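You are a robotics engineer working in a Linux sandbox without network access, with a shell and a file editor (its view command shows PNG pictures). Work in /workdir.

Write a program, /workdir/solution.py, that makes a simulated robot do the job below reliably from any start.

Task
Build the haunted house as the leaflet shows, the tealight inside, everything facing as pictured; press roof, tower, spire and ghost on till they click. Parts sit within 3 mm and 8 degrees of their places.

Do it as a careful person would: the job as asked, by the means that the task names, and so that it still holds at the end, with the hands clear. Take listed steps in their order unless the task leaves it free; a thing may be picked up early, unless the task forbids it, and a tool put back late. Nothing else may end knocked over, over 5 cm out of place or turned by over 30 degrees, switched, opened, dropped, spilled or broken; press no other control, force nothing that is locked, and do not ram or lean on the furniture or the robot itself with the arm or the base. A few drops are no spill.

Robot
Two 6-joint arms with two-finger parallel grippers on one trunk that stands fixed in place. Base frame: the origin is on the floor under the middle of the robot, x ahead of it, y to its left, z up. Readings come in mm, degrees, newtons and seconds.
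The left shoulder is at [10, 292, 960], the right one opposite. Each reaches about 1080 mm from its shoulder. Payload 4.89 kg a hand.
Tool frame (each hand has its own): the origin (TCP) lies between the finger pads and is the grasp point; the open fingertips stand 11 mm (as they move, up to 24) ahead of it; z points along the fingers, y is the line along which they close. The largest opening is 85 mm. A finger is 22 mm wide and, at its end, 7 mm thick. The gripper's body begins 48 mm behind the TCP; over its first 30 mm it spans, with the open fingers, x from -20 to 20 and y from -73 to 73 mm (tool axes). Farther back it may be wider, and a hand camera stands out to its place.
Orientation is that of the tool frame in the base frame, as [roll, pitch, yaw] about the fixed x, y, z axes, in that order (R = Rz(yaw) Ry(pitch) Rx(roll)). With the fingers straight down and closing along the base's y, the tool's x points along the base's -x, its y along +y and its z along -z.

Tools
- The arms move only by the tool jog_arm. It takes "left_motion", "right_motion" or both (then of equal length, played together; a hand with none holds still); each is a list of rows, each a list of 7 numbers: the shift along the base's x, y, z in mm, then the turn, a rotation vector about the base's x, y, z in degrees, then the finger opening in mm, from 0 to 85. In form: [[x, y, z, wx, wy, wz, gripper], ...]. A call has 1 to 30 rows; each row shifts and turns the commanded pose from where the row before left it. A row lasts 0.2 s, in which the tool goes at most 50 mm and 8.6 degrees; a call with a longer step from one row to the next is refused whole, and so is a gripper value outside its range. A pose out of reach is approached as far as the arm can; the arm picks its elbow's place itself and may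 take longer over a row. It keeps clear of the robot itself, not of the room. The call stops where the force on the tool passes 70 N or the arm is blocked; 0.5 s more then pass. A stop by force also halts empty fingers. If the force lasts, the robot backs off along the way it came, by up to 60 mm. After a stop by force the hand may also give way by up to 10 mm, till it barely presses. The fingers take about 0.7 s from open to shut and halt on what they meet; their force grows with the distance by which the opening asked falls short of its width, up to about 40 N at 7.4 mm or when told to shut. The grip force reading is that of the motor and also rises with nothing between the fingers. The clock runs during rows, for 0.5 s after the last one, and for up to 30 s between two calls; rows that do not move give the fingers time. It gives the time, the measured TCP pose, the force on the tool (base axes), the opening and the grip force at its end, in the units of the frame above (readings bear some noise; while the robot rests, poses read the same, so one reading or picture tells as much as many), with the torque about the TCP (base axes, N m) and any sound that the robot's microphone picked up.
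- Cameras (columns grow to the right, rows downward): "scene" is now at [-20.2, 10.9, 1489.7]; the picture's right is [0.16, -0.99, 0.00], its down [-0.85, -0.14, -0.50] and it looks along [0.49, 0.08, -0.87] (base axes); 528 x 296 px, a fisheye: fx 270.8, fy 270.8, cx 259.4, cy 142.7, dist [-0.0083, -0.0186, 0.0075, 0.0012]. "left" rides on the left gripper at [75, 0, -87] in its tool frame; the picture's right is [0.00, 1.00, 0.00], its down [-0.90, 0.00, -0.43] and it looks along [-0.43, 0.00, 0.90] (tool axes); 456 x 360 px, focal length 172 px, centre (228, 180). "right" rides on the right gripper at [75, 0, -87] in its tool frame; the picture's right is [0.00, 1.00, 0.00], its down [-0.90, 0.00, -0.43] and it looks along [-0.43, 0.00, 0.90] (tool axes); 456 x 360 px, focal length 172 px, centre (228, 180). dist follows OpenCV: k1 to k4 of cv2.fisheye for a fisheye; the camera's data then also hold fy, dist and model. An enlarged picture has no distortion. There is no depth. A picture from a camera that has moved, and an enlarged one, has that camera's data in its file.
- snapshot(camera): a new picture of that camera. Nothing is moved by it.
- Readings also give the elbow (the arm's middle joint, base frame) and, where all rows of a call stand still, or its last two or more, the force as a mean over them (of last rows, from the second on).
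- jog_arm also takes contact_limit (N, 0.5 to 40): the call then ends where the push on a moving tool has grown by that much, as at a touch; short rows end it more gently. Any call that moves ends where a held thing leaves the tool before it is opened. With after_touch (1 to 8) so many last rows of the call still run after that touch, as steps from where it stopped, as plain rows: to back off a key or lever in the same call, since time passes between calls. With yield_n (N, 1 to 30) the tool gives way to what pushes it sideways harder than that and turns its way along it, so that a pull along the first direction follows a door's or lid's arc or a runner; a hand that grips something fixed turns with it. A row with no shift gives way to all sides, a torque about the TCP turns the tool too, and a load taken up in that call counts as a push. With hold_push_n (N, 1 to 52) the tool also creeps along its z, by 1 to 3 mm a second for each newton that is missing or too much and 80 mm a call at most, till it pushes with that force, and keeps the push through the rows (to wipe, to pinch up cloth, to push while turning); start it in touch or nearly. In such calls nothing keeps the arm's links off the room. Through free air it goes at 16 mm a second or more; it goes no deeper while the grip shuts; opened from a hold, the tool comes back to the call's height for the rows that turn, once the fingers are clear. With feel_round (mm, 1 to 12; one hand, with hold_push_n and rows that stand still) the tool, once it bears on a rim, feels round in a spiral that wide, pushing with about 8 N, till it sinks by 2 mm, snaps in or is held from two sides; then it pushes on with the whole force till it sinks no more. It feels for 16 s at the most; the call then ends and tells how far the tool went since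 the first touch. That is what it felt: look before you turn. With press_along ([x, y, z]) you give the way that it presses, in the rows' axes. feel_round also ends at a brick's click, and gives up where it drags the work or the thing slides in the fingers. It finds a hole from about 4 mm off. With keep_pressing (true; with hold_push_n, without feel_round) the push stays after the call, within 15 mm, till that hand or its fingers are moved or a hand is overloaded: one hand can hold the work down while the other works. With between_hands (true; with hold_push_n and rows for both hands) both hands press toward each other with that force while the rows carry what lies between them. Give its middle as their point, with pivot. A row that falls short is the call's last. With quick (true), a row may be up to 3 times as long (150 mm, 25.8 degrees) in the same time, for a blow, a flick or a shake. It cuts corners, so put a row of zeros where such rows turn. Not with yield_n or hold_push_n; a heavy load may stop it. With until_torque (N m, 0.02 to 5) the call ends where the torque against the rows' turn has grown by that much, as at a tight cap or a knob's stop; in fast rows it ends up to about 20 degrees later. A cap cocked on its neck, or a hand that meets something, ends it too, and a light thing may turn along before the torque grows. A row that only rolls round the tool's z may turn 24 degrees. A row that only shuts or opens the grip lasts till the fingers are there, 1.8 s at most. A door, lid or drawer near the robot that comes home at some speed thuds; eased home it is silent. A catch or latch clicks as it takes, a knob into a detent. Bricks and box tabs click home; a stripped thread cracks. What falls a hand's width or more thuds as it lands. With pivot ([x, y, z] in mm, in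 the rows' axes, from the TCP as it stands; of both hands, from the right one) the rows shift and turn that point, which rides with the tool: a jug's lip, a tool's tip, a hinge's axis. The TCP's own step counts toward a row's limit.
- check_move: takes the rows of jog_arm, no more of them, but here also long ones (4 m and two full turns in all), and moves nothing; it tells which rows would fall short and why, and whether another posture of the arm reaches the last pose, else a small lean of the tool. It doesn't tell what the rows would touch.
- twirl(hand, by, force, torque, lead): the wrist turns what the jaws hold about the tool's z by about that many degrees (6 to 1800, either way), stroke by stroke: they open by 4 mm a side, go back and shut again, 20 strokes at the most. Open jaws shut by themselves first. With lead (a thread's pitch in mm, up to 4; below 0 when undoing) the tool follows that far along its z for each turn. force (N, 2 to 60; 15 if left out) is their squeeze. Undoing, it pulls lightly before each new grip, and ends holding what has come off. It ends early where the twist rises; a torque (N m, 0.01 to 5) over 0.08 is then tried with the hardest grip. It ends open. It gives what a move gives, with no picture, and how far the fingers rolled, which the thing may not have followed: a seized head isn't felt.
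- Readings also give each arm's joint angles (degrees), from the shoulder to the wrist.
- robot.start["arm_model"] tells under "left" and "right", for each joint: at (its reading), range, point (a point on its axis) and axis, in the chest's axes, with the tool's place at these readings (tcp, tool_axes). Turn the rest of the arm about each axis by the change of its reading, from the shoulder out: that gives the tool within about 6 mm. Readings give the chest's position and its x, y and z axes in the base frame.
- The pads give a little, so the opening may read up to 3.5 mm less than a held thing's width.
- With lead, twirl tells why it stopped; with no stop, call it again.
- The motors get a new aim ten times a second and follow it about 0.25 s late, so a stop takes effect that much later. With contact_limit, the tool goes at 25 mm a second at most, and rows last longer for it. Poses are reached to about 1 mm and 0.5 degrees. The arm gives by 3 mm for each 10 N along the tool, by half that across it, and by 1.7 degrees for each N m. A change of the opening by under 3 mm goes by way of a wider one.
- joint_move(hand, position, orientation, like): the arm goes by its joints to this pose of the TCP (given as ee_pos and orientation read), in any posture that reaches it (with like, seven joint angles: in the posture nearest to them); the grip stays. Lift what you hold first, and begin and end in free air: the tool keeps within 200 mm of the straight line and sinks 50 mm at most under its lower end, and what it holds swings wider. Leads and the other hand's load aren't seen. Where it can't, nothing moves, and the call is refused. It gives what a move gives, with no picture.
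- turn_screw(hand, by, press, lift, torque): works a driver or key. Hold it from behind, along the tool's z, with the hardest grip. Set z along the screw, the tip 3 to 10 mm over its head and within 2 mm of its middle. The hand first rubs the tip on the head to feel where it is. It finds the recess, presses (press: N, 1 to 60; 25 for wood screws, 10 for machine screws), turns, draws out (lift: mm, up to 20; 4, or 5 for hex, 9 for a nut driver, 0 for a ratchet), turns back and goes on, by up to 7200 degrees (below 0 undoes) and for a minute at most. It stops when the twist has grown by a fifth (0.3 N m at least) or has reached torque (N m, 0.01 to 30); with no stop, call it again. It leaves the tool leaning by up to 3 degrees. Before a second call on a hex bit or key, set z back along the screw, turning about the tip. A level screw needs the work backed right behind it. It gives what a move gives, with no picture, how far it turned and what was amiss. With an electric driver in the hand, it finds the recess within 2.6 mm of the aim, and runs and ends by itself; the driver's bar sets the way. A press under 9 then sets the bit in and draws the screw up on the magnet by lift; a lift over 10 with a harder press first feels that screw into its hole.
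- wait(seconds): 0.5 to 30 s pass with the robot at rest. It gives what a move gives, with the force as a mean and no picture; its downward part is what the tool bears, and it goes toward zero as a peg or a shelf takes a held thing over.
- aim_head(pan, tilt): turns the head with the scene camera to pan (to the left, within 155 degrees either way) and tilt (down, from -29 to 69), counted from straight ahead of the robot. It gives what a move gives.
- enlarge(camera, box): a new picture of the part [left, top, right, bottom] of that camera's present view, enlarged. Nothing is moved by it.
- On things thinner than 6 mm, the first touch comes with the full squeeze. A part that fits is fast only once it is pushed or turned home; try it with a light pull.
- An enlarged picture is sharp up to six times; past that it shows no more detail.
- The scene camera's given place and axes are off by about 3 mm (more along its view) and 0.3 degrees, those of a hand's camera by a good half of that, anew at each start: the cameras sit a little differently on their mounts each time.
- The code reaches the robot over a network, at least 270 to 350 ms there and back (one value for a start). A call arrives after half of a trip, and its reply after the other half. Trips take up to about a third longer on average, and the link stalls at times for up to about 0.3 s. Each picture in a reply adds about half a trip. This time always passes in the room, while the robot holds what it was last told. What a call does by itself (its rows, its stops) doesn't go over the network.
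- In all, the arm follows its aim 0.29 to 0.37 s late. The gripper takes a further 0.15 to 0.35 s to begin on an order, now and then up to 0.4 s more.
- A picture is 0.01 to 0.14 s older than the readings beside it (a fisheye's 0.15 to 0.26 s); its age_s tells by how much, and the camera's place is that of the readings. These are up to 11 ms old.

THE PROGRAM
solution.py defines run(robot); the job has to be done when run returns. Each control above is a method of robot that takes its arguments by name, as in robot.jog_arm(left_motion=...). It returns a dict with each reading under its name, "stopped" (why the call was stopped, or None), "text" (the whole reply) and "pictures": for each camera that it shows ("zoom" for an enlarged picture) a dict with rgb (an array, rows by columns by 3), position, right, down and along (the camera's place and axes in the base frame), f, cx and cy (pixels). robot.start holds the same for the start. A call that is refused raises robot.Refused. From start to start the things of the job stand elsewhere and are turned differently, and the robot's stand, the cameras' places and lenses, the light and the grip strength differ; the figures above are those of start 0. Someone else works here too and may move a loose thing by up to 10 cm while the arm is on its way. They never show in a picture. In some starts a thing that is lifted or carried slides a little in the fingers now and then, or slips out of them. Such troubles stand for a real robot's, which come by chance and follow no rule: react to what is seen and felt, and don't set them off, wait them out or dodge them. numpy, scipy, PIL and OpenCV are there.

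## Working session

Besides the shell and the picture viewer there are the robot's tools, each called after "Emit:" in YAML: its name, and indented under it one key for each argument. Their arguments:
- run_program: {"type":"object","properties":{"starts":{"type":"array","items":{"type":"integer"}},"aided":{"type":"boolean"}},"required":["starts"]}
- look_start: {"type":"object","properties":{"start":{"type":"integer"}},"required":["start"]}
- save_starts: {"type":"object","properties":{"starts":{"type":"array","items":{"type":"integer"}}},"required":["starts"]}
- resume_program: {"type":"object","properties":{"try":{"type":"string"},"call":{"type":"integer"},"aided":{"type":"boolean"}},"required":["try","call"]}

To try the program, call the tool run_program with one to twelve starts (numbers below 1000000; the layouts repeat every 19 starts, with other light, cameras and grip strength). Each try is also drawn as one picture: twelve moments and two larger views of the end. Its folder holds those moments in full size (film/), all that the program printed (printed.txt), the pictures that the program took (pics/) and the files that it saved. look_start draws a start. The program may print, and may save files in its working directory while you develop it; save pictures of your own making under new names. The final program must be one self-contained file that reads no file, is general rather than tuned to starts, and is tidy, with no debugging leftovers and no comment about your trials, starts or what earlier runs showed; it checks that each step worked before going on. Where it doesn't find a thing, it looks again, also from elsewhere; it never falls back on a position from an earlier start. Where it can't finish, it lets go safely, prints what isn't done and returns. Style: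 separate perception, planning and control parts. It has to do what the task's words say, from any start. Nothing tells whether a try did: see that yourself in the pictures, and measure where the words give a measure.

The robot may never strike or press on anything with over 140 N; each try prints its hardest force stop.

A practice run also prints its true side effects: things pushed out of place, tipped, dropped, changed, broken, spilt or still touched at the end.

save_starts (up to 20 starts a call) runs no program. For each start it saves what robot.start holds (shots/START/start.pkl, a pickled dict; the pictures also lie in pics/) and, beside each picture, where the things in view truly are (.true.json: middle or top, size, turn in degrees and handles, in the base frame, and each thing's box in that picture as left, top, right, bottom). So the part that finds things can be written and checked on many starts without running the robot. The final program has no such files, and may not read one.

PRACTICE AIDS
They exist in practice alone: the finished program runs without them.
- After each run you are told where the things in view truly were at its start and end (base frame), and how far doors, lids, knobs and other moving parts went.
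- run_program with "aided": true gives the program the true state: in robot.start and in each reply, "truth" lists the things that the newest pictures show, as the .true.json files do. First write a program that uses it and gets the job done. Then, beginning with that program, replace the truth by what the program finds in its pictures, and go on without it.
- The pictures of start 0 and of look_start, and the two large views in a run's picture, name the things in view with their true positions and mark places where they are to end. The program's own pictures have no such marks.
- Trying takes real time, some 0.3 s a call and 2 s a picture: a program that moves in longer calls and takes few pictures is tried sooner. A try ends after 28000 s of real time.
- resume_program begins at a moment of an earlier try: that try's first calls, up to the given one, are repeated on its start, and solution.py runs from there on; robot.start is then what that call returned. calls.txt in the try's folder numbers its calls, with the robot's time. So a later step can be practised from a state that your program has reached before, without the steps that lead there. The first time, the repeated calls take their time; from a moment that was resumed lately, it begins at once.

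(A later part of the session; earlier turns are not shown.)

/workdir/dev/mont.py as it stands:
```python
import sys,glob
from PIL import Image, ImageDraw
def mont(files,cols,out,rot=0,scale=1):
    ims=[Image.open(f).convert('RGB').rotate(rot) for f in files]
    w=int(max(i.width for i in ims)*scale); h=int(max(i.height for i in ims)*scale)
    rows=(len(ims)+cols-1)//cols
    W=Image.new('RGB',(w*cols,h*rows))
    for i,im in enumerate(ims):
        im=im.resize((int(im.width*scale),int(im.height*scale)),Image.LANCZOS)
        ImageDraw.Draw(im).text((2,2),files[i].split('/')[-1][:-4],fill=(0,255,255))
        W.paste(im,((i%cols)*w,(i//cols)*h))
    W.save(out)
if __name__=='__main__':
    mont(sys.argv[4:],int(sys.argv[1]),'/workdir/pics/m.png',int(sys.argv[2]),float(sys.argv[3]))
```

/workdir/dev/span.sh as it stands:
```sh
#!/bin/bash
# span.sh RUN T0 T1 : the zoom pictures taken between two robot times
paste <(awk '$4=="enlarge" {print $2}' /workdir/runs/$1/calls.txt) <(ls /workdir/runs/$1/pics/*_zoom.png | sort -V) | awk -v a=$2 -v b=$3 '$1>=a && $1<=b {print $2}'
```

View /workdir/pics/m126.png

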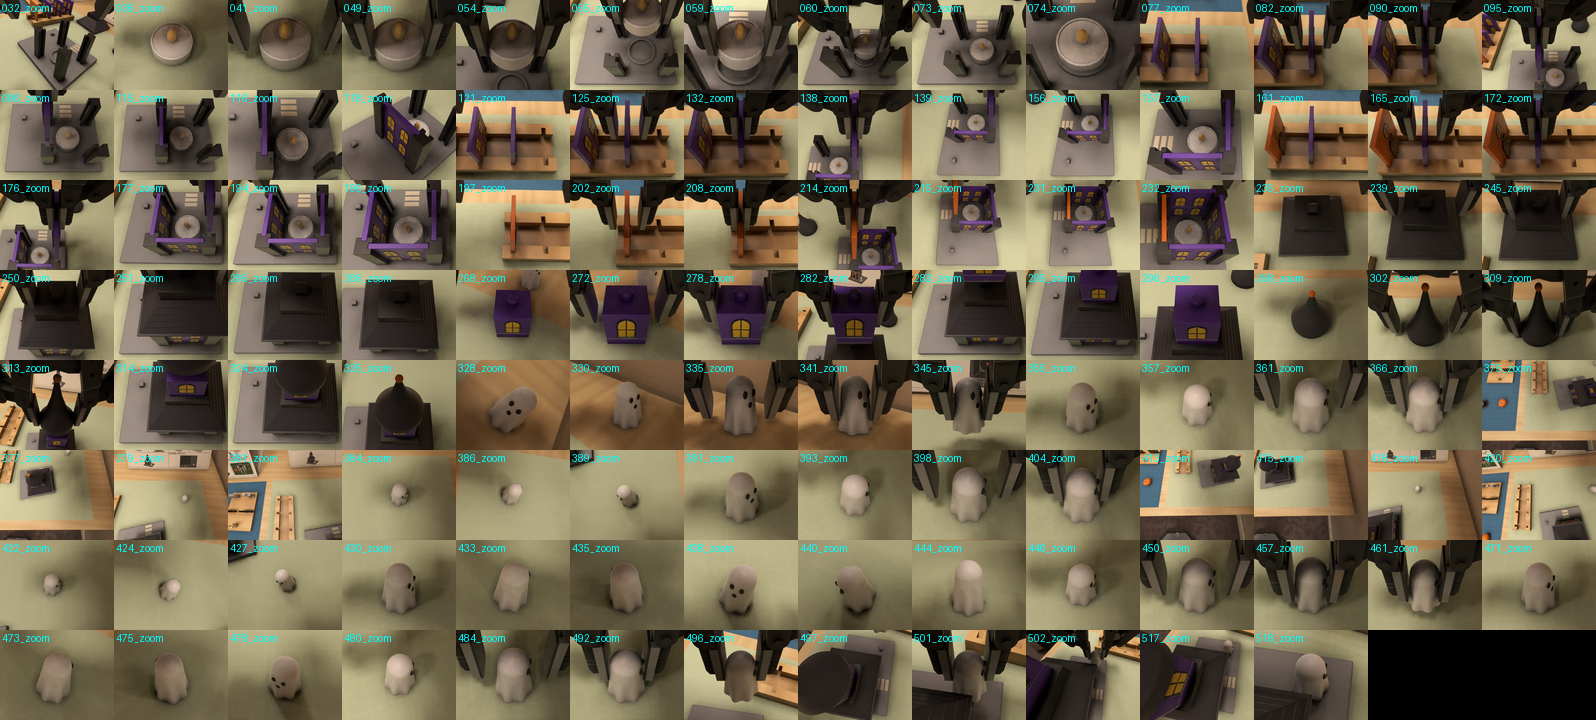

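View /workdir/pics/m132.png

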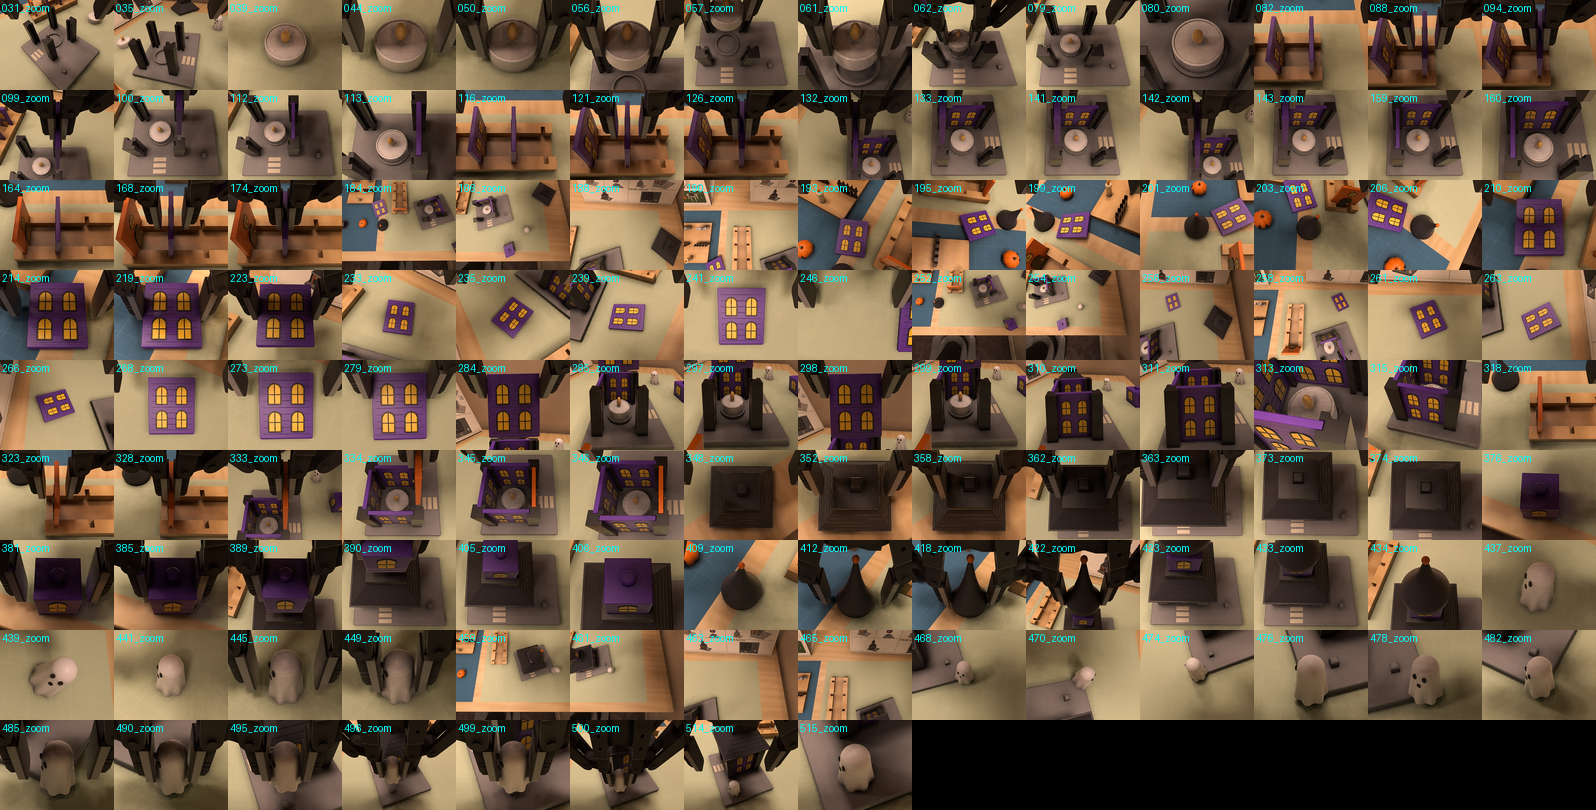

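```bash
cd /workdir && around() { dev/span.sh $1 0 $(($2-1)) | tail -3; dev/span.sh $1 $(($3+1)) 2000 | head -3; }
python3 dev/mont.py 12 180 0.29 $(around 039_start123 161 170) $(around 039_start127 372 383) $(around 039_start128 535 548) $(around 039_start130 113 124) $(dev/span.sh 039_start121 390 520 | head -12) $(dev/span.sh 039_start123 400 520 | head -12)
awk '$2>668 && $2<690 || $2>764 && $2<786' runs/039_start126/calls.txt | tr '\n' ';'; echo; cmp solution.py runs/039_start132/solution.py && echo same file; grep -n -i "start [0-9]\|trial\|debug\|TODO\|earlier\|truth" solution.py
```

```text
319 669.4 s jog_arm;320 669.7 s enlarge;321 671.8 s jog_arm;322 674.4 s jog_arm;323 676.3 s jog_arm;324 677.5 s jog_arm;325 680.6 s jog_arm;326 683.1 s jog_arm;327 687.0 s jog_arm;328 687.4 s enlarge;356 765.4 s jog_arm;357 768.6 s jog_arm;358 771.6 s jog_arm;359 773.3 s jog_arm;360 774.5 s jog_arm;361 777.6 s jog_arm;362 780.2 s jog_arm;363 783.3 s jog_arm;364 783.7 s enlarge;
same file
```

View /workdir/pics/m.png

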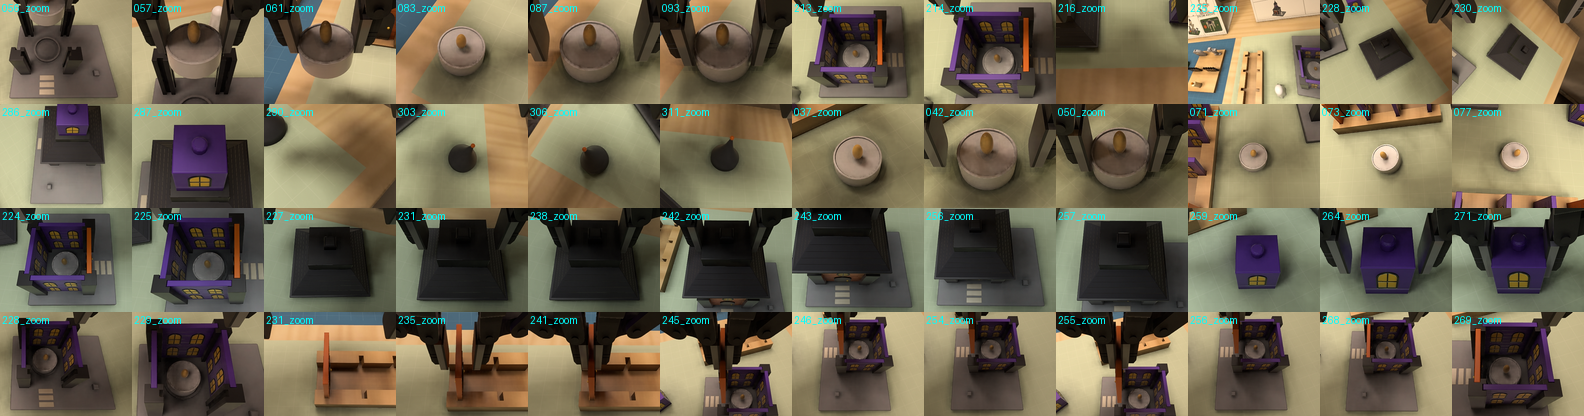

